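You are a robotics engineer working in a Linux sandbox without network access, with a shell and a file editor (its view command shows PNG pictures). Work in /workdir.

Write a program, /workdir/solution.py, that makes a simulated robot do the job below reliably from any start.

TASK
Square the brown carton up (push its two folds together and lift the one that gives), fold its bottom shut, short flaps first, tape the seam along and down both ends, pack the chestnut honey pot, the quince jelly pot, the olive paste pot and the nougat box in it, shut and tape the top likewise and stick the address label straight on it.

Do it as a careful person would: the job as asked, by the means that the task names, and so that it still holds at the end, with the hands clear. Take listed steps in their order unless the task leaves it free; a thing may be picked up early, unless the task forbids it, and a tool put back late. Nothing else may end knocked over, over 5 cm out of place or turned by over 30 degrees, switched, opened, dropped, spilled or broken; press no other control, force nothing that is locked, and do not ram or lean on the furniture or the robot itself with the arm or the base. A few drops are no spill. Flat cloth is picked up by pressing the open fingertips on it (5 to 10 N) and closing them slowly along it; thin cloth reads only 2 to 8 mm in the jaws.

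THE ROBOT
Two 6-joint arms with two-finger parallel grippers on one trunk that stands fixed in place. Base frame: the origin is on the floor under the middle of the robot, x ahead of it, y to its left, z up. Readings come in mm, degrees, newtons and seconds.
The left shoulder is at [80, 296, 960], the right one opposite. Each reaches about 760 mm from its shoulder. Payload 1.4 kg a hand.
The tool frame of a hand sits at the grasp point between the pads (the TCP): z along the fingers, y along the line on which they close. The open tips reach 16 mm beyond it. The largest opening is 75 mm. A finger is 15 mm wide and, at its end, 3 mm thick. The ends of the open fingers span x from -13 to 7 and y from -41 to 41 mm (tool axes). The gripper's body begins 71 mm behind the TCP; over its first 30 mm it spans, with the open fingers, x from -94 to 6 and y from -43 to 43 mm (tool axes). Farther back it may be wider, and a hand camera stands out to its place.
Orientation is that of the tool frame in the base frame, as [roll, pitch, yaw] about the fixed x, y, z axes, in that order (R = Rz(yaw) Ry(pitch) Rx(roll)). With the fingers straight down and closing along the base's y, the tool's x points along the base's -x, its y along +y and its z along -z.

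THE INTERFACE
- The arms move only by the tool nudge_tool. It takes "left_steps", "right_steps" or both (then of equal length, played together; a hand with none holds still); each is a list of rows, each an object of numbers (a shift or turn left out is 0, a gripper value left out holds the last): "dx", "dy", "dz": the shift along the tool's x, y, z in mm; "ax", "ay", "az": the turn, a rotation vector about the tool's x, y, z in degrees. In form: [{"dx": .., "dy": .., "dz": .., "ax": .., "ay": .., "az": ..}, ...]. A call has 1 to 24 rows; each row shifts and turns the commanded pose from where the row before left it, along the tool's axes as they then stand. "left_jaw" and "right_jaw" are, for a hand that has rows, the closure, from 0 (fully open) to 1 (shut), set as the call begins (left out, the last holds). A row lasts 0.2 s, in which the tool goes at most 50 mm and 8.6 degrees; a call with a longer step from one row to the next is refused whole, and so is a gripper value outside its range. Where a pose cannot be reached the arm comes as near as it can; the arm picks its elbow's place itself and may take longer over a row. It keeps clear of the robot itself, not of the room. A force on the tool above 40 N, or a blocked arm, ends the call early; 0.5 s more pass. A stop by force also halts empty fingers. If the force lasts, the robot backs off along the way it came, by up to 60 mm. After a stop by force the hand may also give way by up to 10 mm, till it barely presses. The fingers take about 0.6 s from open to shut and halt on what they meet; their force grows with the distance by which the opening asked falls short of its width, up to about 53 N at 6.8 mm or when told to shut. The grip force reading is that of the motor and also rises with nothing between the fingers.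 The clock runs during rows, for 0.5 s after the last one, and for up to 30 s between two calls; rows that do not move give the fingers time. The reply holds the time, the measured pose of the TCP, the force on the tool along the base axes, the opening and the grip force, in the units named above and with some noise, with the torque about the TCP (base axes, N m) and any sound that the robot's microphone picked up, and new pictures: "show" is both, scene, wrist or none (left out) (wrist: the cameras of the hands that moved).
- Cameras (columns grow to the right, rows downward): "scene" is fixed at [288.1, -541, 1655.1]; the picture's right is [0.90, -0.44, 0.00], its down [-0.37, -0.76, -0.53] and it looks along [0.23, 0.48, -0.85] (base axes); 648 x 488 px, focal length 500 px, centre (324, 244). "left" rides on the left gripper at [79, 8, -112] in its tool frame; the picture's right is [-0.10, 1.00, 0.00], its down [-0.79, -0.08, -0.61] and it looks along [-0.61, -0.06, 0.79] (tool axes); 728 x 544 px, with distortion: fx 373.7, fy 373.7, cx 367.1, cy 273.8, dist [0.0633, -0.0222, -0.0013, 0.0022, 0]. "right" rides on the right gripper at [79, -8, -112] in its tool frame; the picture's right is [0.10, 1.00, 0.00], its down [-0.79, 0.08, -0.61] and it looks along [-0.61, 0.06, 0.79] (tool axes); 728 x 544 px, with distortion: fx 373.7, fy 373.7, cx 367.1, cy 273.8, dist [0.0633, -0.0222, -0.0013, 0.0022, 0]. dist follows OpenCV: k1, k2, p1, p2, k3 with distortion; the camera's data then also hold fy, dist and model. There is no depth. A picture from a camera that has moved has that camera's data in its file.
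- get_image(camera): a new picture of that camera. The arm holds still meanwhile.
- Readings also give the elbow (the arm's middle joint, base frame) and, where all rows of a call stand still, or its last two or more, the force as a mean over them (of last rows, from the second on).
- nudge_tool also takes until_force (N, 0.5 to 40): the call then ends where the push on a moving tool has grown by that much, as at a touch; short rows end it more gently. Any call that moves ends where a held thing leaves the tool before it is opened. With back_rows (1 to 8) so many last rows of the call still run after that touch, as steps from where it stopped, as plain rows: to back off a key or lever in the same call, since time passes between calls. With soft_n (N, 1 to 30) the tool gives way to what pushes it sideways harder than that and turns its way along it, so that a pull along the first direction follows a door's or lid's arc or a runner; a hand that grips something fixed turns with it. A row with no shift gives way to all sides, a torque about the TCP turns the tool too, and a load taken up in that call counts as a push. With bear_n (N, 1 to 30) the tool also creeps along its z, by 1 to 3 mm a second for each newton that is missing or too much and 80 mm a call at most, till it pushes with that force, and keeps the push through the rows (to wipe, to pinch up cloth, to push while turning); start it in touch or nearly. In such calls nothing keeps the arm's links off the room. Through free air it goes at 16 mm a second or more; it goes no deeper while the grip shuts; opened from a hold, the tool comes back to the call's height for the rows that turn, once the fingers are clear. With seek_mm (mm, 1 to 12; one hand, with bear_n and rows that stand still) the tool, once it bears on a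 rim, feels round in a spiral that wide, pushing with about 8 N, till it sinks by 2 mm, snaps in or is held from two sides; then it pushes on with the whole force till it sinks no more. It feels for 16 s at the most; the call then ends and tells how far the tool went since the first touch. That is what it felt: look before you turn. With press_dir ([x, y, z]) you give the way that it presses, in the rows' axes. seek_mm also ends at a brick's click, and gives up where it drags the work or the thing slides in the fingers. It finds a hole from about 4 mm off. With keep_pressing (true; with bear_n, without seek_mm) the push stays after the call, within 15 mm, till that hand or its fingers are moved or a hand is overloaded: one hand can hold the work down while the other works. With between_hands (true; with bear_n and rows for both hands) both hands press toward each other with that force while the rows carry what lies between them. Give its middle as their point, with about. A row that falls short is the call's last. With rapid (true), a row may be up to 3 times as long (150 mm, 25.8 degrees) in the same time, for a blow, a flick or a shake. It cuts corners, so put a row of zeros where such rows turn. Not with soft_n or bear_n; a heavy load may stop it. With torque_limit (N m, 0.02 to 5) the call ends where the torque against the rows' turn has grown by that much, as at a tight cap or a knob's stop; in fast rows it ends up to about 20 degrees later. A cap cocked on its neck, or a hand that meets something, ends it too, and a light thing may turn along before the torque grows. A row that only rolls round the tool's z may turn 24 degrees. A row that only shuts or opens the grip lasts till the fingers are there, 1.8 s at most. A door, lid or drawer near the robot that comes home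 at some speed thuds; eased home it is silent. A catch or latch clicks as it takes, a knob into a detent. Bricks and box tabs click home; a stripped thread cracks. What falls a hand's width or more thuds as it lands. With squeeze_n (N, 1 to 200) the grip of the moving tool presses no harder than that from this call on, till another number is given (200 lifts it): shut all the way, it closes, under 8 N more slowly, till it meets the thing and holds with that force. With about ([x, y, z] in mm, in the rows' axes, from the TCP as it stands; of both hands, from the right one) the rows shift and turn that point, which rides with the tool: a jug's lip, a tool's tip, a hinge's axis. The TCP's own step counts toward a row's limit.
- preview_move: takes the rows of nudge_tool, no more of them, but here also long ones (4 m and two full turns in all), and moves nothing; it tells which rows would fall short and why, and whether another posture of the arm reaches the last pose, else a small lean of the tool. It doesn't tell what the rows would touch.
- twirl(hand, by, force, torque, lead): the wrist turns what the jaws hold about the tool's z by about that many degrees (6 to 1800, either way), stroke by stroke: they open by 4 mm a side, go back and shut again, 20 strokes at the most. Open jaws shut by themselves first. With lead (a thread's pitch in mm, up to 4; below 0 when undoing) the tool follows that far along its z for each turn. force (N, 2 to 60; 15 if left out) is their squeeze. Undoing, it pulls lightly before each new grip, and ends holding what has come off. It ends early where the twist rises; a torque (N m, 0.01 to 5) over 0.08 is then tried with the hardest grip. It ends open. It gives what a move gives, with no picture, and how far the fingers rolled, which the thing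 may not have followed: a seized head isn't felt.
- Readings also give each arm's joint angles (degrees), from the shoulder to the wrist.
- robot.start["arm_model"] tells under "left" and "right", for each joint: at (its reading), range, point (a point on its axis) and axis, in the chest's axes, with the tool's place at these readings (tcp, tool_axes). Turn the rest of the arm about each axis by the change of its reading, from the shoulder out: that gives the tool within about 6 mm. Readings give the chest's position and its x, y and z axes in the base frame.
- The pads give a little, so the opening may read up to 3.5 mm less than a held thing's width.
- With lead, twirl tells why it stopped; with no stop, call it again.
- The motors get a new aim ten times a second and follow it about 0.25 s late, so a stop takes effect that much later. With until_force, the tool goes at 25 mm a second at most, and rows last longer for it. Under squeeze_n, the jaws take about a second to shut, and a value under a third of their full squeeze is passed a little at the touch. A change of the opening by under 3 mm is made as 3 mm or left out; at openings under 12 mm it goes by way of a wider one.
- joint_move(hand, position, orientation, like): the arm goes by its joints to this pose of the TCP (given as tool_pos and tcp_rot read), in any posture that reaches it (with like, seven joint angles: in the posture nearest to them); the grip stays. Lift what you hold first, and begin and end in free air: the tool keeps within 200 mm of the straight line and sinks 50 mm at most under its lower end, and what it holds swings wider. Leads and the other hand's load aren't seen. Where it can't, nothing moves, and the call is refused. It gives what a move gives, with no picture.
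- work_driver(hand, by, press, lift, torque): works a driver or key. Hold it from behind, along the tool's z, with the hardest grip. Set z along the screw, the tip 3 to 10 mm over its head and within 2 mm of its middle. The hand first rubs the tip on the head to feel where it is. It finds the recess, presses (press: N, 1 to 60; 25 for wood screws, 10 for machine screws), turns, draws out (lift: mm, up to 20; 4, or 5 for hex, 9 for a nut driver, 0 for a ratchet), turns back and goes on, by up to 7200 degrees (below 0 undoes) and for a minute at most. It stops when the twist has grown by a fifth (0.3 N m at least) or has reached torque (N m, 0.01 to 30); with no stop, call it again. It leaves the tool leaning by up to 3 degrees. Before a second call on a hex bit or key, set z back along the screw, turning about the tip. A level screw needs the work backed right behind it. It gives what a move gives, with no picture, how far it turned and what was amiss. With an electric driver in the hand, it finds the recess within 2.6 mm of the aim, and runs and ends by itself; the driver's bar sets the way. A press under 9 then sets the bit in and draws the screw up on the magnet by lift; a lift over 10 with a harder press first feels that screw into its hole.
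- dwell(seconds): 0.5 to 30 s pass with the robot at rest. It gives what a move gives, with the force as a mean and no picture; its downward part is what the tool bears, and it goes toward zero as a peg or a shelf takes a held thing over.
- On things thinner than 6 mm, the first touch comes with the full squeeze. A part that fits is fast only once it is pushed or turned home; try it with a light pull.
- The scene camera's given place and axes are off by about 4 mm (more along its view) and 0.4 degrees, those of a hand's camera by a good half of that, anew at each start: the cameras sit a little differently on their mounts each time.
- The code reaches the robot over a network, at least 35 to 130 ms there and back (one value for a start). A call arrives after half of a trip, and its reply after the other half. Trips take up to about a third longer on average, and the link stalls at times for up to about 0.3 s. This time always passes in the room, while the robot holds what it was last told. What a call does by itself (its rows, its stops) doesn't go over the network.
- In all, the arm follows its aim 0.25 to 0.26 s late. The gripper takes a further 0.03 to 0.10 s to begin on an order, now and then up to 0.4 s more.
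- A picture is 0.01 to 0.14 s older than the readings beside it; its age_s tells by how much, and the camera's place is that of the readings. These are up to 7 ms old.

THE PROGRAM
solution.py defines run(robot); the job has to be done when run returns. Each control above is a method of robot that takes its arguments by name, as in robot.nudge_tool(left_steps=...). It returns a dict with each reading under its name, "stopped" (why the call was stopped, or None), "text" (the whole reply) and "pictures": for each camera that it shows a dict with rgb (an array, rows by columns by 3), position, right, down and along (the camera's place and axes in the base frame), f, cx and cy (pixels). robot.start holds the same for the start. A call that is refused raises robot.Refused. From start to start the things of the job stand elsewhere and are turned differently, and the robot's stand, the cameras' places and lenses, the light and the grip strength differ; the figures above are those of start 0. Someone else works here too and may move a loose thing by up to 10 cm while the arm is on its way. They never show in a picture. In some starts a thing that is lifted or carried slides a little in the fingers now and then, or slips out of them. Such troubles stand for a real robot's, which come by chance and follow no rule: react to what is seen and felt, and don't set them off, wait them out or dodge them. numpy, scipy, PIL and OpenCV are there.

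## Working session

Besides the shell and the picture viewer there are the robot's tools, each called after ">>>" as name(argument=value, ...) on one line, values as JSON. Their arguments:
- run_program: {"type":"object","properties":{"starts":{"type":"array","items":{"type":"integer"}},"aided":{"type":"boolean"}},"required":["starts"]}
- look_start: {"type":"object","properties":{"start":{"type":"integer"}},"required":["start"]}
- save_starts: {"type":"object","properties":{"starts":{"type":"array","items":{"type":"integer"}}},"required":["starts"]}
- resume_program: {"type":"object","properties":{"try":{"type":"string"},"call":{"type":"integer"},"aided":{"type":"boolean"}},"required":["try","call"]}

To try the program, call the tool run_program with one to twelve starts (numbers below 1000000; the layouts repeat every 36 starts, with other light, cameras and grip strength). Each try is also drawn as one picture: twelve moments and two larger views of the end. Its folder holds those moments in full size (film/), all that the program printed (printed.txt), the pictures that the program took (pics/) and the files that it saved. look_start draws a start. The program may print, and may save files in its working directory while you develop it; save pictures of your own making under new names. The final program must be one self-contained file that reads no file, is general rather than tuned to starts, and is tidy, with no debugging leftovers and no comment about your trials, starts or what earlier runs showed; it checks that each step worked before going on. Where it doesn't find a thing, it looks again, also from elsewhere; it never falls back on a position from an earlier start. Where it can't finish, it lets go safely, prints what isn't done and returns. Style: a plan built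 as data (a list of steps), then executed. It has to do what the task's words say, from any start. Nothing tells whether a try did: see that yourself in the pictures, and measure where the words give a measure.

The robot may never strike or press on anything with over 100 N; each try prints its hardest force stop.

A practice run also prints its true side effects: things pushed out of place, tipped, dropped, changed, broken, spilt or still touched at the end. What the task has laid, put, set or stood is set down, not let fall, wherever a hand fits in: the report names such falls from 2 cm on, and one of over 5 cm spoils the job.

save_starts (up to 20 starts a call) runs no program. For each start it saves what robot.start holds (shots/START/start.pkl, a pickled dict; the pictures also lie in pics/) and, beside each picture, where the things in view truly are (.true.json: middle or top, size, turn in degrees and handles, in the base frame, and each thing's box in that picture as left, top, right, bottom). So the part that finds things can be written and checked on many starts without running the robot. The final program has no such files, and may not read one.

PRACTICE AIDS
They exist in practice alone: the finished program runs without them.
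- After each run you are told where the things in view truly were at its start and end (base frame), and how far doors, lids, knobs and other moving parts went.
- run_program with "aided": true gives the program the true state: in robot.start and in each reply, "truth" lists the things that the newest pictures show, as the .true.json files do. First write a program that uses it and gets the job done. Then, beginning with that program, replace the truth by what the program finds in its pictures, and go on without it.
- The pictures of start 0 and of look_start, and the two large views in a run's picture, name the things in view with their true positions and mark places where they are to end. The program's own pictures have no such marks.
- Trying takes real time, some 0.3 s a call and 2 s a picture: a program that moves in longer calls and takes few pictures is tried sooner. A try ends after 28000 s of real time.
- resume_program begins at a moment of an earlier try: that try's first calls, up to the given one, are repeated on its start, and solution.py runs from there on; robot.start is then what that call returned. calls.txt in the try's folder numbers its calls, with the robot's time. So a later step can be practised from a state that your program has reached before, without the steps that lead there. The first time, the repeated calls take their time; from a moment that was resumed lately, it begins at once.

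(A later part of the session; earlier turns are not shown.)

```bash
cd /workdir; wc -l src/*.py dev/*.py | tail -80; cat src/a_geom.py
```

```text
   304 src/a_geom.py
   239 src/b_vision.py
   387 src/c_rig.py
   156 src/d_carton.py
   129 src/d_things.py
   224 src/e_job.py
   163 src/f_square.py
   223 src/g_flaps.py
    64 src/h_goods.py
   111 src/i_tape.py
    51 src/j_label.py
    17 src/k_run.py
     4 dev/build.py
    17 dev/cal1.py
    38 dev/cal2.py
    20 dev/cal3.py
    20 dev/cal4.py
    13 dev/cal5.py
    18 dev/cal6.py
    29 dev/cam.py
    17 dev/crop.py
    38 dev/dry.py
   140 dev/dv.py
    75 dev/fit.py
    11 dev/hand.py
    16 dev/k1.py
    42 dev/kin.py
    31 dev/layouts.py
   107 dev/lib.py
    22 dev/m1.py
    16 dev/m2.py
    15 dev/m3.py
  2068 dev/main.py
    14 dev/montage.py
    44 dev/runner.py
    65 dev/sim.py
    11 dev/t1.py
    14 dev/t10.py
    15 dev/t11.py
    15 dev/t12.py
    13 dev/t13.py
    10 dev/t14.py
    19 dev/t15.py
    20 dev/t16.py
    24 dev/t17.py
    17 dev/t18.py
    21 dev/t19.py
    13 dev/t2.py
    10 dev/t20.py
    14 dev/t21.py
    21 dev/t22.py
    15 dev/t23.py
    12 dev/t24.py
     9 dev/t25.py
    14 dev/t3.py
    26 dev/t4.py
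     9 dev/t5.py
    19 dev/t6.py
    20 dev/t7.py
    26 dev/t8.py
    10 dev/t9.py
    26 dev/worlds.py
    41 dev/x1.py
  5412 total
"""Square up, shut, tape, pack and label a carton with two arms. Lengths in mm, angles in degrees."""
import cv2
import numpy as np
from scipy.ndimage import map_coordinates
from scipy.optimize import least_squares
from scipy.spatial.transform import Rotation

LEFT, RIGHT = 'left', 'right'
HANDS = (LEFT, RIGHT)
SIDE = {LEFT: -1.0, RIGHT: 1.0}
X, Y, Z = np.eye(3)
DOWN = np.diag([-1.0, 1.0, -1.0])
TABLE = 720.0


class Trouble(Exception):
    """A step could not be done."""


class NoRoom(Trouble):
    """No way was found to do a thing; nothing has moved yet."""


# ---------------------------------------------------------------- geometry

def vec(*values):
    return np.array(values, float)


def norm(v):
    return np.linalg.norm(v, axis=-1)


def unit(v):
    return np.asarray(v, float) / norm(v)[..., None]


def sin(angle):
    return np.sin(np.radians(angle))


def cos(angle):
    return np.cos(np.radians(angle))


def atan2(y, x):
    return np.degrees(np.arctan2(y, x))


def wrap(angle, period=360.0):
    return (angle + period / 2) % period - period / 2


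def turn(rotvec):
    return Rotation.from_rotvec(np.array(rotvec, float), degrees=True).as_matrix()


def turn_of(matrix):
    return Rotation.from_matrix(matrix).as_rotvec(degrees=True)


def spin(axis, angle):
    """Rotation(s) about the x, y or z axis (0, 1, 2)."""
    i, j = (axis + 1) % 3, (axis + 2) % 3
    matrix = np.zeros(np.shape(angle) + (3, 3))
    matrix[..., axis, axis] = 1
    matrix[..., i, i] = matrix[..., j, j] = cos(angle)
    matrix[..., j, i] = sin(angle)
    matrix[..., i, j] = -sin(angle)
    return matrix


def axes(z, x=None, y=None):
    """The rotation with this z axis, and its x (or y) axis as near as can be to the given one."""
    z = unit(z)
    y = unit(np.cross(z, x)) if y is None else unit(np.cross(z, np.cross(y, z)))
    return np.stack([np.cross(y, z), y, z], -1)


def pose(position=(0, 0, 0), rotation=np.eye(3)):
    position = np.asarray(position, float)
    matrix = np.zeros(np.broadcast_shapes(position.shape[:-1], rotation.shape[:-2]) + (4, 4))
    matrix[..., :3, :3], matrix[..., :3, 3], matrix[..., 3, 3] = rotation, position, 1
    return matrix


def inverse(frame):
    return np.linalg.inv(frame)


def place(frame, points):
    """Points of a frame in the coordinates that the frame is given in."""
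    return np.asarray(points, float) @ frame[:3, :3].T + frame[:3, 3]


def shifted(frame, by):
    return pose(by) @ frame


def turned(frame, rotvec, about):
    return pose(about) @ pose(rotation=turn(rotvec)) @ pose(-np.asarray(about, float)) @ frame


def flat_pose(x, y, yaw, z=TABLE):
    return pose((x, y, z), spin(2, yaw))


def yaw_of(direction):
    return atan2(direction[1], direction[0])


def nudged(frame, change):
    """A frame shifted by change[:3] and turned on the spot by change[3:]."""
    return pose(frame[:3, 3] + change[:3], turn(change[3:]) @ frame[:3, :3])


def change_between(a, b):
    return np.r_[b[:3, 3] - a[:3, 3], turn_of(b[:3, :3] @ a[:3, :3].T)]


def between(a, b, step=12.0, twist=4.0):
    """Poses along the straight way from a (left out) to b."""
    change = change_between(a, b)
    count = max(1, int(np.ceil(max(norm(change[:3]) / step, norm(change[3:]) / twist) - 1e-6)))
    return [nudged(a, change * k / count) for k in range(1, count + 1)]


CORNERS = np.array([[a, b, c] for a in (-1, 1) for b in (-1, 1) for c in (-1, 1)], float)
EDGES = np.array([(i, j) for i in range(8) for j in range(i) if i ^ j in (1, 2, 4)])


class Box:
    """A block, given by the frame at its middle and its size."""

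    def __init__(self, frame, size):
        self.frame, self.half = frame, np.asarray(size, float) / 2

    def moved(self, frame):
        return type(self)(frame @ self.frame, 2 * self.half)

    def corners(self):
        return place(self.frame, CORNERS * self.half)

    def balls(self, radius):
        """Balls (x, y, z, radius) on a grid that fills the block."""
        inner = np.maximum(self.half - 0.6 * radius, 0)
        grid = np.meshgrid(*[np.linspace(-h, h, int(np.ceil(h / radius / 1.1)) + 1) for h in inner])
        middles = place(self.frame, np.reshape(grid, (3, -1)).T)
        return np.c_[middles, np.full(len(middles), radius)]

    def distance(self, points):
        out = self.beyond((points - self.frame[..., None, :3, 3]) @ self.frame[..., :3, :3])
        return norm(np.maximum(out, 0)) + np.minimum(out.max(-1), 0)

    def beyond(self, local):
        return np.abs(local) - self.half


def drum(x, y, radius, levels, count=20):
    angles = np.arange(count) * 360 / count
    return np.array([(x + radius * cos(a), y + radius * sin(a), z) for a in angles for z in levels])


def apart(a, b, ways=drum(0, 0, 1, [0], 120).T):
    """How far two sets of points (..., n, 3) lie apart as seen from above; below 0 where they overlap."""
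    return ((a @ ways).min(-2) - (b @ ways).max(-2)).max(-1)


class Drum(Box):
    """A cylinder about its own z axis."""

    def corners(self):
        return place(self.frame, drum(0, 0, self.half[0], (-self.half[2], self.half[2])))

    def beyond(self, local):
        return np.stack([norm(local[..., :2]), np.abs(local[..., 2])], -1) - self.half[1:]


class Balls:
    """Room that is kept free for an arm."""

    def __init__(self, middles, radii):
        self.middles, self.radii = middles.reshape(-1, 3), np.broadcast_to(radii, middles.shape[:-1]).ravel()

    def distance(self, points):
        square = (points ** 2).sum(-1)[..., None] + (self.middles ** 2).sum(-1) - 2 * points @ self.middles.T
        return (np.sqrt(np.maximum(square, 0)) - self.radii).min(-1)


def in_turn(states):
    """Blocks that have a frame for each moment, from a list of blocks for each moment."""
    return [Box(np.array([box.frame for box in same]), 2 * same[0].half) for same in zip(*states)]


def block(x, y, z, frame=np.eye(4)):
    """The block that spans these ranges in a frame."""
    spans = np.array([x, y, z], float)
    return Box(frame @ pose(spans.mean(1)), np.abs(spans[:, 1] - spans[:, 0]))


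# ---------------------------------------------------------------- the arms

LIMITS = np.array([[-148, 173], [-88, 118], [2, 175], [-88, 88], [2, 178], [-118, 118]], float)
UPPER_ARM, FOREARM, WRIST_DROP = 264.0, vec(245, 0, 60), 74.0
WRIST_TO_TOOL = vec(44, 0, 166.4)
TIP, TIP_HALF = vec(0, 0, 14), vec(7.5, 1.5, 2)
GIVE, STICK = 3.28 / vec(150, 150, 150, 18, 10, 10), vec(0.1, 0.25, 0.2, 1.1, 0.6, 0.55)
TRUNK = [block((-80, 160), (-432, 432), (818, 873)), block((-90, 0), (-45, 45), (0, 1700))]


def shoulder_axis(hand):
    return vec(60, -300 * SIDE[hand], 960)


def chain(hand, q):
    """Tool frame, and the places along the arm from the shoulder to the wrist's motor."""
    q, side = np.asarray(q, float), SIDE[hand]
    base = spin(2, side * q[..., 0])
    shoulder = shoulder_axis(hand) + base @ (20 * X)
    elbow = shoulder + base @ spin(1, q[..., 1]) @ (UPPER_ARM * Z)
    forearm = base @ spin(1, q[..., 1] + q[..., 2] - 90)
    knee, joint = elbow + forearm @ (FOREARM * Z), elbow + forearm @ FOREARM
    wrist = base @ spin(1, q[..., 1] + q[..., 2] + q[..., 3] - 180)
    middle = joint - wrist @ (WRIST_DROP * Z)
    tool = wrist @ spin(0, side * (90 - q[..., 4])) @ DOWN @ spin(2, side * q[..., 5])
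    motor = middle + wrist @ (58 * X)
    return pose(middle + tool @ WRIST_TO_TOOL, tool), (shoulder, elbow, knee, joint, middle, motor)


def forward(hand, q):
    return chain(hand, q)[0]


def solve(hand, frame):
    """Joint angles for tool frame(s), and the least room in degrees that a joint has left."""
    side, tool = SIDE[hand], frame[..., :3, :3]
    middle = frame[..., :3, 3] - tool @ WRIST_TO_TOOL - shoulder_axis(hand)
    heading = atan2(middle[..., 1], middle[..., 0])
    local = spin(2, -heading) @ tool
    lean = -np.degrees(np.arcsin(np.clip(local[..., 1, 2], -1, 1)))
    pitch = wrap(atan2(local[..., 0, 2], local[..., 2, 2]) - 135) + 135
    rest = DOWN @ spin(0, lean) @ spin(1, 180 - pitch) @ local
    ahead = norm(middle[..., :2]) - 20 - WRIST_DROP * sin(pitch)
    up = middle[..., 2] - WRIST_DROP * cos(pitch)
    span, fore = np.hypot(ahead, up), norm(FOREARM)
    bend = (span ** 2 - UPPER_ARM ** 2 - fore ** 2) / (2 * UPPER_ARM * fore)
    elbow = np.degrees(np.arccos(np.clip(bend, -1, 1)))
    upper = atan2(ahead, up) - atan2(fore * sin(elbow), UPPER_ARM + fore * cos(elbow))
    elbow = elbow + atan2(FOREARM[2], FOREARM[0])
    q = np.stack([side * heading, upper, elbow, pitch - upper - elbow, 90 + side * lean,
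                  side * atan2(rest[..., 1, 0], rest[..., 0, 0])], -1)
    room = np.minimum(q - LIMITS[:, 0], LIMITS[:, 1] - q).min(-1)
    return q, np.minimum(room, (0.975 - bend) * 200)


def sag(q):
    """How far play and give let the links hang below what the motors read."""
    forearm, wrist = q[..., 1] + q[..., 2] - 90, q[..., 1:4].sum(-1) - 180
    fourth = -sin(wrist) * (1.03 + 0.6 * sin(q[..., 4]))
    third = fourth + 5.04 * cos(forearm) + 1.5 * sin(forearm)
    torques = np.stack([0 * third, third + 8.29 * sin(q[..., 1]), third, fourth, 0.6 * cos(wrist) * cos(q[..., 4]),
                        0 * third], -1)
    return torques * vec(0, .04, .04, .15, .42, 0) + np.tanh(torques / vec(1, 1, 1, .3, .3, 1)) * vec(0, .27, .1, .18, .15, 0)


def rates(hand, q, point):
    """How a point that rides on the tool shifts, and how the tool turns, for a degree of each joint."""
    frames = forward(hand, q + 1e-3 * np.eye(7, 6)) @ pose(point)
    return np.transpose([change_between(frames[6], frame) for frame in frames[:6]]) / 1e-3


def by_tip(point, rotation, tip=TIP):
    """The tool frame that has the fingertips, or another of its points, at this place."""
    return pose(point - (rotation @ np.asarray(tip, float)[..., None])[..., 0], rotation)


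def touching(point, normal, rotation, width=0.0):
    """The tool frame whose fingertips just touch a face at this point; the normal points out of the face."""
    stand_off = np.abs((normal[..., None, :] @ rotation)[..., 0, :]) @ (TIP_HALF + width / 2 * Y)
    return by_tip(point + normal * stand_off[..., None], rotation)


def finger_balls(width):
    """Balls (x, y, z, radius) in the tool frame that cover the fingers."""
    shape = [(4, 1, 12, 4.5), (-4, 1, 12, 4.5), (-2, 2, 0, 8), (-7, 4, -15, 9), (-9, 7, -33, 12), (-27, 5, -33, 9),
             (-10, 12, -55, 14), (-35, 12, -54, 14), (-60, 12, -58, 12), (-81, 12, -63, 11)]
    return np.array([(x, s * (y + width / 2), z, r) for x, y, z, r in shape for s in (-1, 1)])


def body_balls(hand):
    y = -8 * SIDE[hand]
    return np.array([(x, side, -83, 13) for x in (-82, -57, -31, -6) for side in (-32, 0, 32)]
                    + [(-44, 0, z, 30) for z in (-112, -138, -166)] + [(-80, 0, -105, 16), (88, y, -121, 17)]
                    + [(x, y, -126, 8) for x in (0, 18, 36, 54, 70)])


def arm_balls(hand, q, on_tool):
    """Middles (..., n, 3) and radii of balls over the arm's links and over what rides on the tool."""
    tool, (shoulder, elbow, knee, joint, middle, motor) = chain(hand, q)
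    links = ([shoulder + (elbow - shoulder) * k for k in (0.5, 0.75, 1)]
             + [knee + (joint - knee) * k for k in (0.15, 0.4, 0.6, 0.8, 1)] + [(joint + middle) / 2, motor])
    riding = on_tool[:, :3] @ np.swapaxes(tool[..., :3, :3], -1, -2) + tool[..., None, :3, 3]
    radii = np.r_[[38, 38, 48, 44, 36, 36, 36, 40, 34, 33], on_tool[:, 3]]
    return np.concatenate([np.stack(links, -2), riding], -2), radii
```

```bash
cd /workdir; cat src/c_rig.py
```

```text
# ---------------------------------------------------------------- the robot

ARM_SPREAD = vec(.7, .7, .7, 2, 2, 2.5, 8, 5, 4, .3, .3, 2.5, 2, 3.5, .25, .25, .25)
SCENE_SPREAD = vec(3, 3, 4, .3, .3, .3)
MAY_TOUCH = np.repeat([24, 24, 14, 8, 3, 3, 0, 0, 0, 0], 2)


class Arm:
    """What is known of one arm. Its errors: joint zeros, shift and tilt of its base, shift and turn of its camera."""

    def __init__(self, hand, start):
        self.hand, self.load = hand, np.zeros((0, 4))
        self.note(start)
        self.aim = self.read
        self.given_mount = inverse(self.read) @ camera_frame(start['pictures'][hand])
        self.calibrate(np.zeros(len(ARM_SPREAD)))

    def unpack(self, errors):
        shoulder = shoulder_axis(self.hand)
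        base = pose(shoulder + errors[6:9], turn([errors[9], errors[10] - 0.85, 0])) @ pose(-shoulder)
        return errors[:6], base, nudged(self.given_mount, errors[11:])

    def calibrate(self, errors):
        self.errors = errors
        self.offset, self.base, self.mount = self.unpack(errors)

    def note(self, reply):
        rotation = Rotation.from_euler('xyz', reply[self.hand + '_tcp_rot'], degrees=True).as_matrix()
        self.read = pose(reply[self.hand + '_tool_pos'], rotation)
        self.width, self.force = reply[self.hand + '_width'], np.array(reply[self.hand + '_wrist_force'])

    def angles(self, read):
        """True joint angles at a tool frame as the robot reads it."""
        q = solve(self.hand, read)[0] + self.offset
        return q + sag(q)

    def reading(self, q):
        return forward(self.hand, q - sag(q - sag(q)) - self.offset)

    def forward(self, q):
        return self.base @ forward(self.hand, q)

    def camera(self, q_read, errors):
        offset, base, mount = self.unpack(errors)
        return base @ forward(self.hand, q_read + offset + sag(q_read + offset)) @ mount

    @property
    def q(self):
        return self.angles(self.read)

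    @property
    def q_goal(self):
        return self.angles(self.aim)

    @property
    def tool(self):
        return self.forward(self.q)

    @property
    def goal(self):
        return self.forward(self.q_goal)

    @property
    def lag(self):
        return self.goal[:3, 3] - self.tool[:3, 3]

    def balls(self, q=None, width=None):
        riding = [body_balls(self.hand), self.load, finger_balls(self.width if width is None else width)]
        middles, radii = arm_balls(self.hand, self.q if q is None else q, np.vstack(riding))
        return place(self.base, middles), radii

    def reach(self, frames):
        """True joint angles for tool frames, and the room that the joints have left."""
        q, room = solve(self.hand, inverse(self.base) @ frames)
        return q, np.minimum(room, np.minimum(q - self.offset - LIMITS[:, 0], LIMITS[:, 1] - q + self.offset).min(-1))


def row_between(a, b):
    step = inverse(a) @ b
    numbers = np.r_[step[:3, 3], turn_of(step[:3, :3])]
    return {key: round(float(n), 4) for key, n in zip(('dx', 'dy', 'dz', 'ax', 'ay', 'az'), numbers)}


class Rig:
    """Moves the arms, takes pictures and keeps the blocks that stand for the things around."""

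    def __init__(self, robot):
        self.robot, self.random = robot, np.random.default_rng(0)
        self.arms = {hand: Arm(hand, robot.start) for hand in HANDS}
        self.casts = {name: colour_cast(picture['rgb']) for name, picture in robot.start['pictures'].items()}
        self.scene_error = np.zeros(6)
        self.things, self.heard = {}, []

    def __getitem__(self, hand):
        return self.arms[hand]

    # ---- seeing

    def picture(self, camera):
        view = View(camera, self.robot.get_image(camera=camera)['pictures'][camera], self.casts[camera])
        if camera in HANDS:
            arm = self[camera]
            view.q = solve(camera, view.read @ inverse(arm.given_mount))[0]
            view.hidden |= view.outline(own_hand_parts(arm.width), arm.mount, grow=8)
        view.frame = self.camera_pose(view)
        for hand in HANDS:
            if hand != camera:
                view.hide_balls(*self[hand].balls())
        view.hidden |= view.outline([box.corners() for box in TRUNK[:1]], grow=2) * (view.frame[0, 3] < 400)
        return view

    def camera_pose(self, view, errors=None):
        """A camera's true frame, given the errors of the left arm, the right arm and the scene camera."""
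        errors = np.r_[self[LEFT].errors, self[RIGHT].errors, self.scene_error] if errors is None else errors
        if view.q is None:
            return nudged(view.read, errors[-6:])
        return self[view.camera].camera(view.q, errors[:-6].reshape(2, -1)[HANDS.index(view.camera)])

    # ---- keeping clear

    def clearance(self, hand, q, skip=(), width=None, work=None, other=None):
        """Least distance from an arm at q (..., 6) to the things, the table, the trunk and the other arm.

        work: blocks that the fingertips may touch; then they may touch the table too.
        """
        middles, radii = self[hand].balls(q, width)
        gap = middles[..., 2] - TABLE
        if work is not None:
            for box in work:
                gap = np.minimum(gap, box.distance(middles))
            gap[..., -len(MAY_TOUCH):] += MAY_TOUCH
        for name, boxes in [('trunk', TRUNK), *self.things.items()]:
            if name not in skip:
                for box in boxes:
                    gap = np.minimum(gap, box.distance(middles))
        if 'other' not in skip:
            theirs, their_radii = self[LEFT if hand == RIGHT else RIGHT].balls(other)
            square = ((middles ** 2).sum(-1)[..., None] + (theirs ** 2).sum(-1)[..., None, :]
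                      - 2 * middles @ np.swapaxes(theirs, -1, -2))
            gap = np.minimum(gap, (np.sqrt(np.maximum(square, 0)) - their_radii).min(-1) - 8)
        own = norm(middles[..., 10:, None, :] - middles[..., None, :3, :]) - radii[:3]
        base = norm(middles[..., 10:, :] - shoulder_axis(hand) + 20 * Z) - 70
        gap[..., 10:] = np.minimum(gap[..., 10:], np.minimum(own.min(-1), base))
        load = slice(-len(MAY_TOUCH) - len(self[hand].load), -len(MAY_TOUCH))
        forearm = norm(middles[..., load, None, :] - middles[..., None, 3:10, :]) - radii[3:10]
        gap[..., load] = np.minimum(gap[..., load], forearm.min(-1))
        return (gap - radii).min(-1)

    def choose(self, hand, ways, cost, skip=(), width=None, work=None, margin=15.0, other=None):
        """Of many ways (n, k, 4, 4) to do a thing, the cheapest that the hand can follow in the clear: its index."""
        q, room = self[hand].reach(ways)
        room = room.min(1)
        cost = cost + 3 * np.maximum(14 - room, 0) + 0.5 * np.maximum(np.abs(q[..., 4] - 90).max(1) - 50, 0)
        order = np.argsort(cost)
        order = order[(room[order] > 5) & (np.abs(np.diff(q[order], axis=1)).max((1, 2), initial=0) < 100)][:1500]
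        best, least = None, np.inf
        for part in np.array_split(order, len(order) // 30 + 1):
            if not len(part) or cost[part[0]] > least:
                break
            gap = self.clearance(hand, q[part], skip, width, work, other).min(1)
            total = np.where(gap < 4, np.inf, cost[part] + 3 * np.maximum(margin - gap, 0))
            if total.min() < least:
                best, least = part[total.argmin()], total.min()
                self.chosen = vec(room[best], gap[total.argmin()], least)
        if best is None:
            raise NoRoom(f'the {hand} hand has no room at {ways[0, 0, :3, 3].round()}')
        return best

    def joint_line(self, hand, a, b, step, twist):
        """Joint angles along the line from a (left out) to b, so close that each is one row's way."""
        frames = forward(hand, np.linspace(a, b, 9))
        shift = norm(np.diff(frames[:, :3, 3], axis=0)).max()
        angle = norm(turn_of(np.swapaxes(frames[:-1, :3, :3], 1, 2) @ frames[1:, :3, :3])).max()
        return np.linspace(a, b, max(1, int(np.ceil(8 * max(shift / step, angle / twist)))) + 1)[1:]

    def route(self, hand, goal, margin=22.0, skip=(), tries=250):
        """Joint angles of waypoints on a clear way to the goal; None if no way is found."""
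        arm = self[hand]
        ends = np.array([arm.q_goal, goal])
        tight = np.minimum(self.clearance(hand, ends, skip) - 2, margin)

        def clear(a, b):
            line = self.joint_line(hand, a, b, 15, 5)
            away = np.abs(line[:, None] - ends).max(-1)
            need = np.minimum(margin, (tight + np.maximum(away - 2, 0) * 0.8).min(-1))
            return (self.clearance(hand, line, skip) >= need).all()

        def shortcut(points):
            kept = [0]
            while kept[-1] < len(points) - 1:
                kept.append(next(k for k in range(len(points) - 1, kept[-1], -1)
                                 if k == kept[-1] + 1 or clear(points[kept[-1]], points[k])))
            return [points[k] for k in kept[1:]]
        if clear(*ends):
            return [goal]
        trees = [[[end]] for end in ends]
        for attempt in range(tries):
            side = attempt % 2
            branch = trees[side][self.random.integers(len(trees[side])) if attempt > 7 else 0]
            tool = arm.forward(branch[-1])
            back = self.random.uniform(20, 130) * unit(Z * self.random.uniform(0, 2) - tool[:3, 2]
                                                       + self.random.normal(0, 0.6, 3) * (attempt > 1))
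            point, room = arm.reach(shifted(tool, back))
            if room < 2 or attempt % 6 > 3:
                point = branch[-1] + self.random.uniform(0, 0.5) * (HOME - branch[-1]) + self.random.normal(0, 9, 6)
                point = np.clip(point, LIMITS[:, 0] + 8, LIMITS[:, 1] - 8)
            if clear(branch[-1], point):
                trees[side].append(branch + [point])
                for far in sorted(trees[1 - side], key=lambda b: norm(b[-1] - point))[:3]:
                    if clear(point, far[-1]):
                        halves = (trees[0][-1], far) if side == 0 else (far, trees[1][-1])
                        return shortcut(halves[0] + halves[1][::-1])
        return None

    # ---- moving

    def play(self, rows, jaws=None, hold=0, **options):
        """Runs the arms through true joint angles, a row each. Returns why they stopped, or None."""
        aims = {hand: [self[hand].reading(q) for q in line] for hand, line in rows.items()}
        if any(aims.values()):
            aims = self.side_by_side(aims, {hand: self[hand].aim for hand in aims}, 48, 8.5)
        aims = {hand: [self[hand].aim, *frames] for hand, frames in aims.items()}
        aims = {hand: frames + frames[-1:] * hold for hand, frames in aims.items()}
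        count = len(next(iter(aims.values()))) - 1
        for first in range(0, count, 24):
            arguments = dict(options)
            for hand, frames in aims.items():
                part = frames[first:first + 25]
                arguments[hand + '_steps'] = [row_between(a, b) for a, b in zip(part, part[1:])]
                if jaws and hand in jaws:
                    arguments[hand + '_jaw'] = float(np.clip(1 - jaws[hand] / 75, 0, 1))
            reply = self.robot.nudge_tool(**arguments)
            for arm in self.arms.values():
                arm.note(reply)
            self.reply = reply
            self.heard += [word for line in reply['text'].splitlines() if line.startswith('heard:')
                           for word in line[6:].replace(',', ' ').split()]
            for hand, frames in aims.items():
                self[hand].aim = self[hand].read if reply['stopped'] else frames[min(first + 24, count)]
            if reply['stopped']:
                return reply['stopped']
        return None

    def side_by_side(self, ways, starts, step, twist, least=1):
        """For each hand as many tool frames, a row apart, on straight lines through the frames of its way."""
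        ways = {hand: [starts[hand]] + list(np.reshape(way, (-1, 4, 4))) for hand, way in ways.items()}
        frames = {hand: [] for hand in ways}
        for k in range(1, len(next(iter(ways.values())))):
            count = max(least * (k == 1), *(len(between(way[k - 1], way[k], step, twist)) for way in ways.values()))
            for hand, way in ways.items():
                change = change_between(way[k - 1], way[k])
                frames[hand] += [nudged(way[k - 1], change * n / count) for n in range(1, count + 1)]
        return {hand: np.array(line) for hand, line in frames.items()}

    def joints(self, hand, frames):
        q, room = self[hand].reach(frames)
        if room.min() < 0:
            raise Trouble(f'the {hand} hand does not reach {frames[room.argmin()][:3, 3].round()}')
        return q

    def move(self, ways, step=20.0, twist=6.0, **options):
        """Moves hands in straight lines through tool frames, side by side; each hand has as many."""
        frames = self.side_by_side(ways, {hand: self[hand].goal for hand in ways}, step, twist)
        return self.play({hand: self.joints(hand, line) for hand, line in frames.items()}, **options)

    def shift(self, hand, by, **options):
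        return self.move({hand: shifted(self[hand].goal, by)}, **options)

    def grip(self, hand, width, hold=3, **options):
        return self.play({hand: []}, jaws={hand: width}, hold=hold, **options)

    def travel(self, hand, target, step=36.0, twist=8.0, margin=22.0, skip=(), **options):
        """Takes a hand to a tool frame or to joint angles, around what is in the way."""
        arm = self[hand]
        goal, room = (target, 0) if np.ndim(target) == 1 else arm.reach(target)
        if room < 0:
            raise Trouble(f'the {hand} hand does not reach {target[:3, 3].round()}')
        for _ in range(3):
            points = self.route(hand, goal, margin, skip) or self.route(hand, goal, margin / 3, skip, 500)
            if points is None:
                raise Trouble(f'no clear way for the {hand} hand')
            points = [arm.q_goal] + points
            line = np.vstack([self.joint_line(hand, a, b, step, twist) for a, b in zip(points, points[1:])])
            if not self.play({hand: line}, **options):
                return
        raise Trouble(f'the {hand} hand is held up on its way')

    def settle(self, targets, within=1.5, rounds=2):
        """Takes out what is left between where the hands are and where they should be."""
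        for _ in range(rounds):
            errors = {hand: change_between(self[hand].tool, target) for hand, target in targets.items()}
            if all(norm(e[:3]) < within and norm(e[3:]) < within / 2 for e in errors.values()):
                break
            limit = vec(8, 8, 8, 2.5, 2.5, 2.5)
            self.move({hand: nudged(self[hand].goal, np.clip(0.8 * e, -limit, limit)) for hand, e in errors.items()})

    def guide(self, hand, point):
        """Begins to lead a point of the tool closely, from where it is now; see glide."""
        arm = self[hand]
        arm.point, arm.led, arm.bias, arm.slack, arm.push = point, arm.tool, arm.q_goal - arm.q, np.zeros(6), np.zeros(3)

    def glide(self, ways, forces=(), step=5.0, twist=3.0, **options):
        """Leads guided hands through tool frames, while they come to push with forces.

        The soft joints are led ahead by what the force and their friction take; what is still missed
        is learnt for the next stretch. Tells by how much each hand is off in the end.
        """
        forces = {hand: np.asarray(dict(forces).get(hand, 0 * Z), float) for hand in ways}
        rows, missed = {}, {}
        for hand, frames in self.side_by_side(ways, {hand: self[hand].led for hand in ways}, step, twist, 3).items():
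            arm, line = self[hand], self.joints(hand, np.concatenate([[self[hand].led], frames]))
            rows[hand] = []
            for share, before, q in zip(np.linspace(0, 1, len(line))[1:], line, line[1:]):
                arm.slack = np.clip(arm.slack + 2 * (q - before), -STICK, STICK)
                push = arm.push + (forces[hand] - arm.push) * share
                rows[hand].append(q + arm.bias + arm.slack + GIVE * (push @ rates(hand, q, arm.point)[:3]))
            arm.led, arm.push = frames[-1], forces[hand]
        stopped = self.play(rows, **options)
        if stopped:
            raise Trouble(f'a hand is held up: {stopped}')
        for hand, force in forces.items():
            arm, weights = self[hand], vec(1, 1, 1, 3, 3, 3)
            missed[hand] = change_between(arm.tool @ pose(arm.point), arm.led @ pose(arm.point))
            free = missed[hand] - np.r_[force * (force @ missed[hand][:3]) / max(force @ force, 1e-6), 0, 0, 0]
            slopes = rates(hand, arm.q, arm.point) * weights[:, None]
            change = np.linalg.solve(slopes.T @ slopes + 0.5 * np.eye(6), slopes.T @ (free * weights))
            arm.bias = arm.bias + 0.7 * np.clip(change, -2.5, 2.5)
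        return missed

    def touch(self, ways, farthest, step=2.5):
        """Moves hands on along directions, in steps, until they no longer follow. Tells which ones touched."""
        went, touched = {hand: [self[hand].tool[:3, 3] @ way] for hand, way in ways.items()}, []
        for _ in range(int(farthest / step) + 1):
            going = [hand for hand in ways if hand not in touched]
            if going and self.move({hand: shifted(self[hand].goal, ways[hand] * step) for hand in going}):
                return list(ways)
            for hand in going:
                went[hand].append(self[hand].tool[:3, 3] @ ways[hand])
                if len(went[hand]) > 2 and went[hand][-1] - went[hand][-3] < 0.7 * step and self[hand].lag @ ways[hand] > 5:
                    touched.append(hand)
        return touched

    def look(self, hand, target, direction=-Z, distance=350.0, roll=None, pixel=(367, 150), margin=30.0, firm=1.0):
        """A picture of the target from a clear place, as near as can be to the given line of sight."""
        arm, count = self[hand], 2500
        sight = unit(unit(direction) + self.random.normal(0, 1, (count, 3)) * self.random.uniform(0, 0.5, (count, 1)))
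        far = distance * self.random.uniform(0.8, 1.3, count)
        own_sight = arm.mount[:3, :3] @ vec((pixel[0] - 367) / 374, (pixel[1] - 274) / 374, 1)
        rotation = axes(sight, self.random.normal(0, 1, (count, 3))) @ axes(own_sight, X).T
        q, room = arm.reach(pose(target - sight * far[:, None] - rotation @ arm.mount[:3, 3], rotation))
        cost = firm * np.degrees(np.arccos(np.clip(sight @ unit(direction), -1, 1))) + 40 * np.abs(np.log(far / distance))
        cost += 0.04 * np.abs(q - arm.q).sum(1) if roll is None else 0.3 * np.abs(q[:, 5] - roll)
        order = [k for k in np.argsort(cost) if room[k] > 6 and 25 < q[k, 4] < 155][:150]
        free = [k for k, gap in zip(order, self.clearance(hand, q[order])) if gap > margin] if order else []
        for k in free[:4]:
            if self.route(hand, q[k], tries=60) is not None:
                self.travel(hand, q[k], hold=2)
                return self.picture(hand)
        return None

    def tour(self, hand, target, count):
        """Pictures of the target from postures that differ as much as can be."""
        arm, views = self[hand], []
        q = self.random.uniform([-60, -30, 20, -70, 35, -110], [100, 90, 165, 80, 145, 110], (120000, 6))
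        camera = arm.forward(q) @ arm.mount
        seen = np.einsum('nij,ni->nj', camera[:, :3, :3], target - camera[:, :3, 3])
        across, down = (seen[:, :2] / np.maximum(seen[:, 2:], 1)).T
        steep = camera[:, 2, 3] - target[2] > 0.6 * norm(seen)
        q = q[steep & (seen[:, 2] > 220) & (norm(seen) < 520) & (np.abs(across) < 0.3) & (np.abs(down + 0.27) < 0.15)]
        q = q[self.clearance(hand, q) > 28]
        picked = list(q[:1])
        while 0 < len(picked) < min(count, len(q)):
            picked.append(q[norm((q[:, None] - picked) * vec(1, 1.3, 1.3, 1, .8, .5)).min(1).argmax()])
        while picked:
            goal = picked.pop(int(norm(picked - arm.q).argmin()))
            if self.route(hand, goal, tries=60) is not None:
                self.travel(hand, goal, hold=2)
                views.append(self.picture(hand))
        return views

    def park(self, hand, **options):
        self.travel(hand, HOME, **options)


HOME = vec(-25, -15, 110, 72, 90, 0)
```

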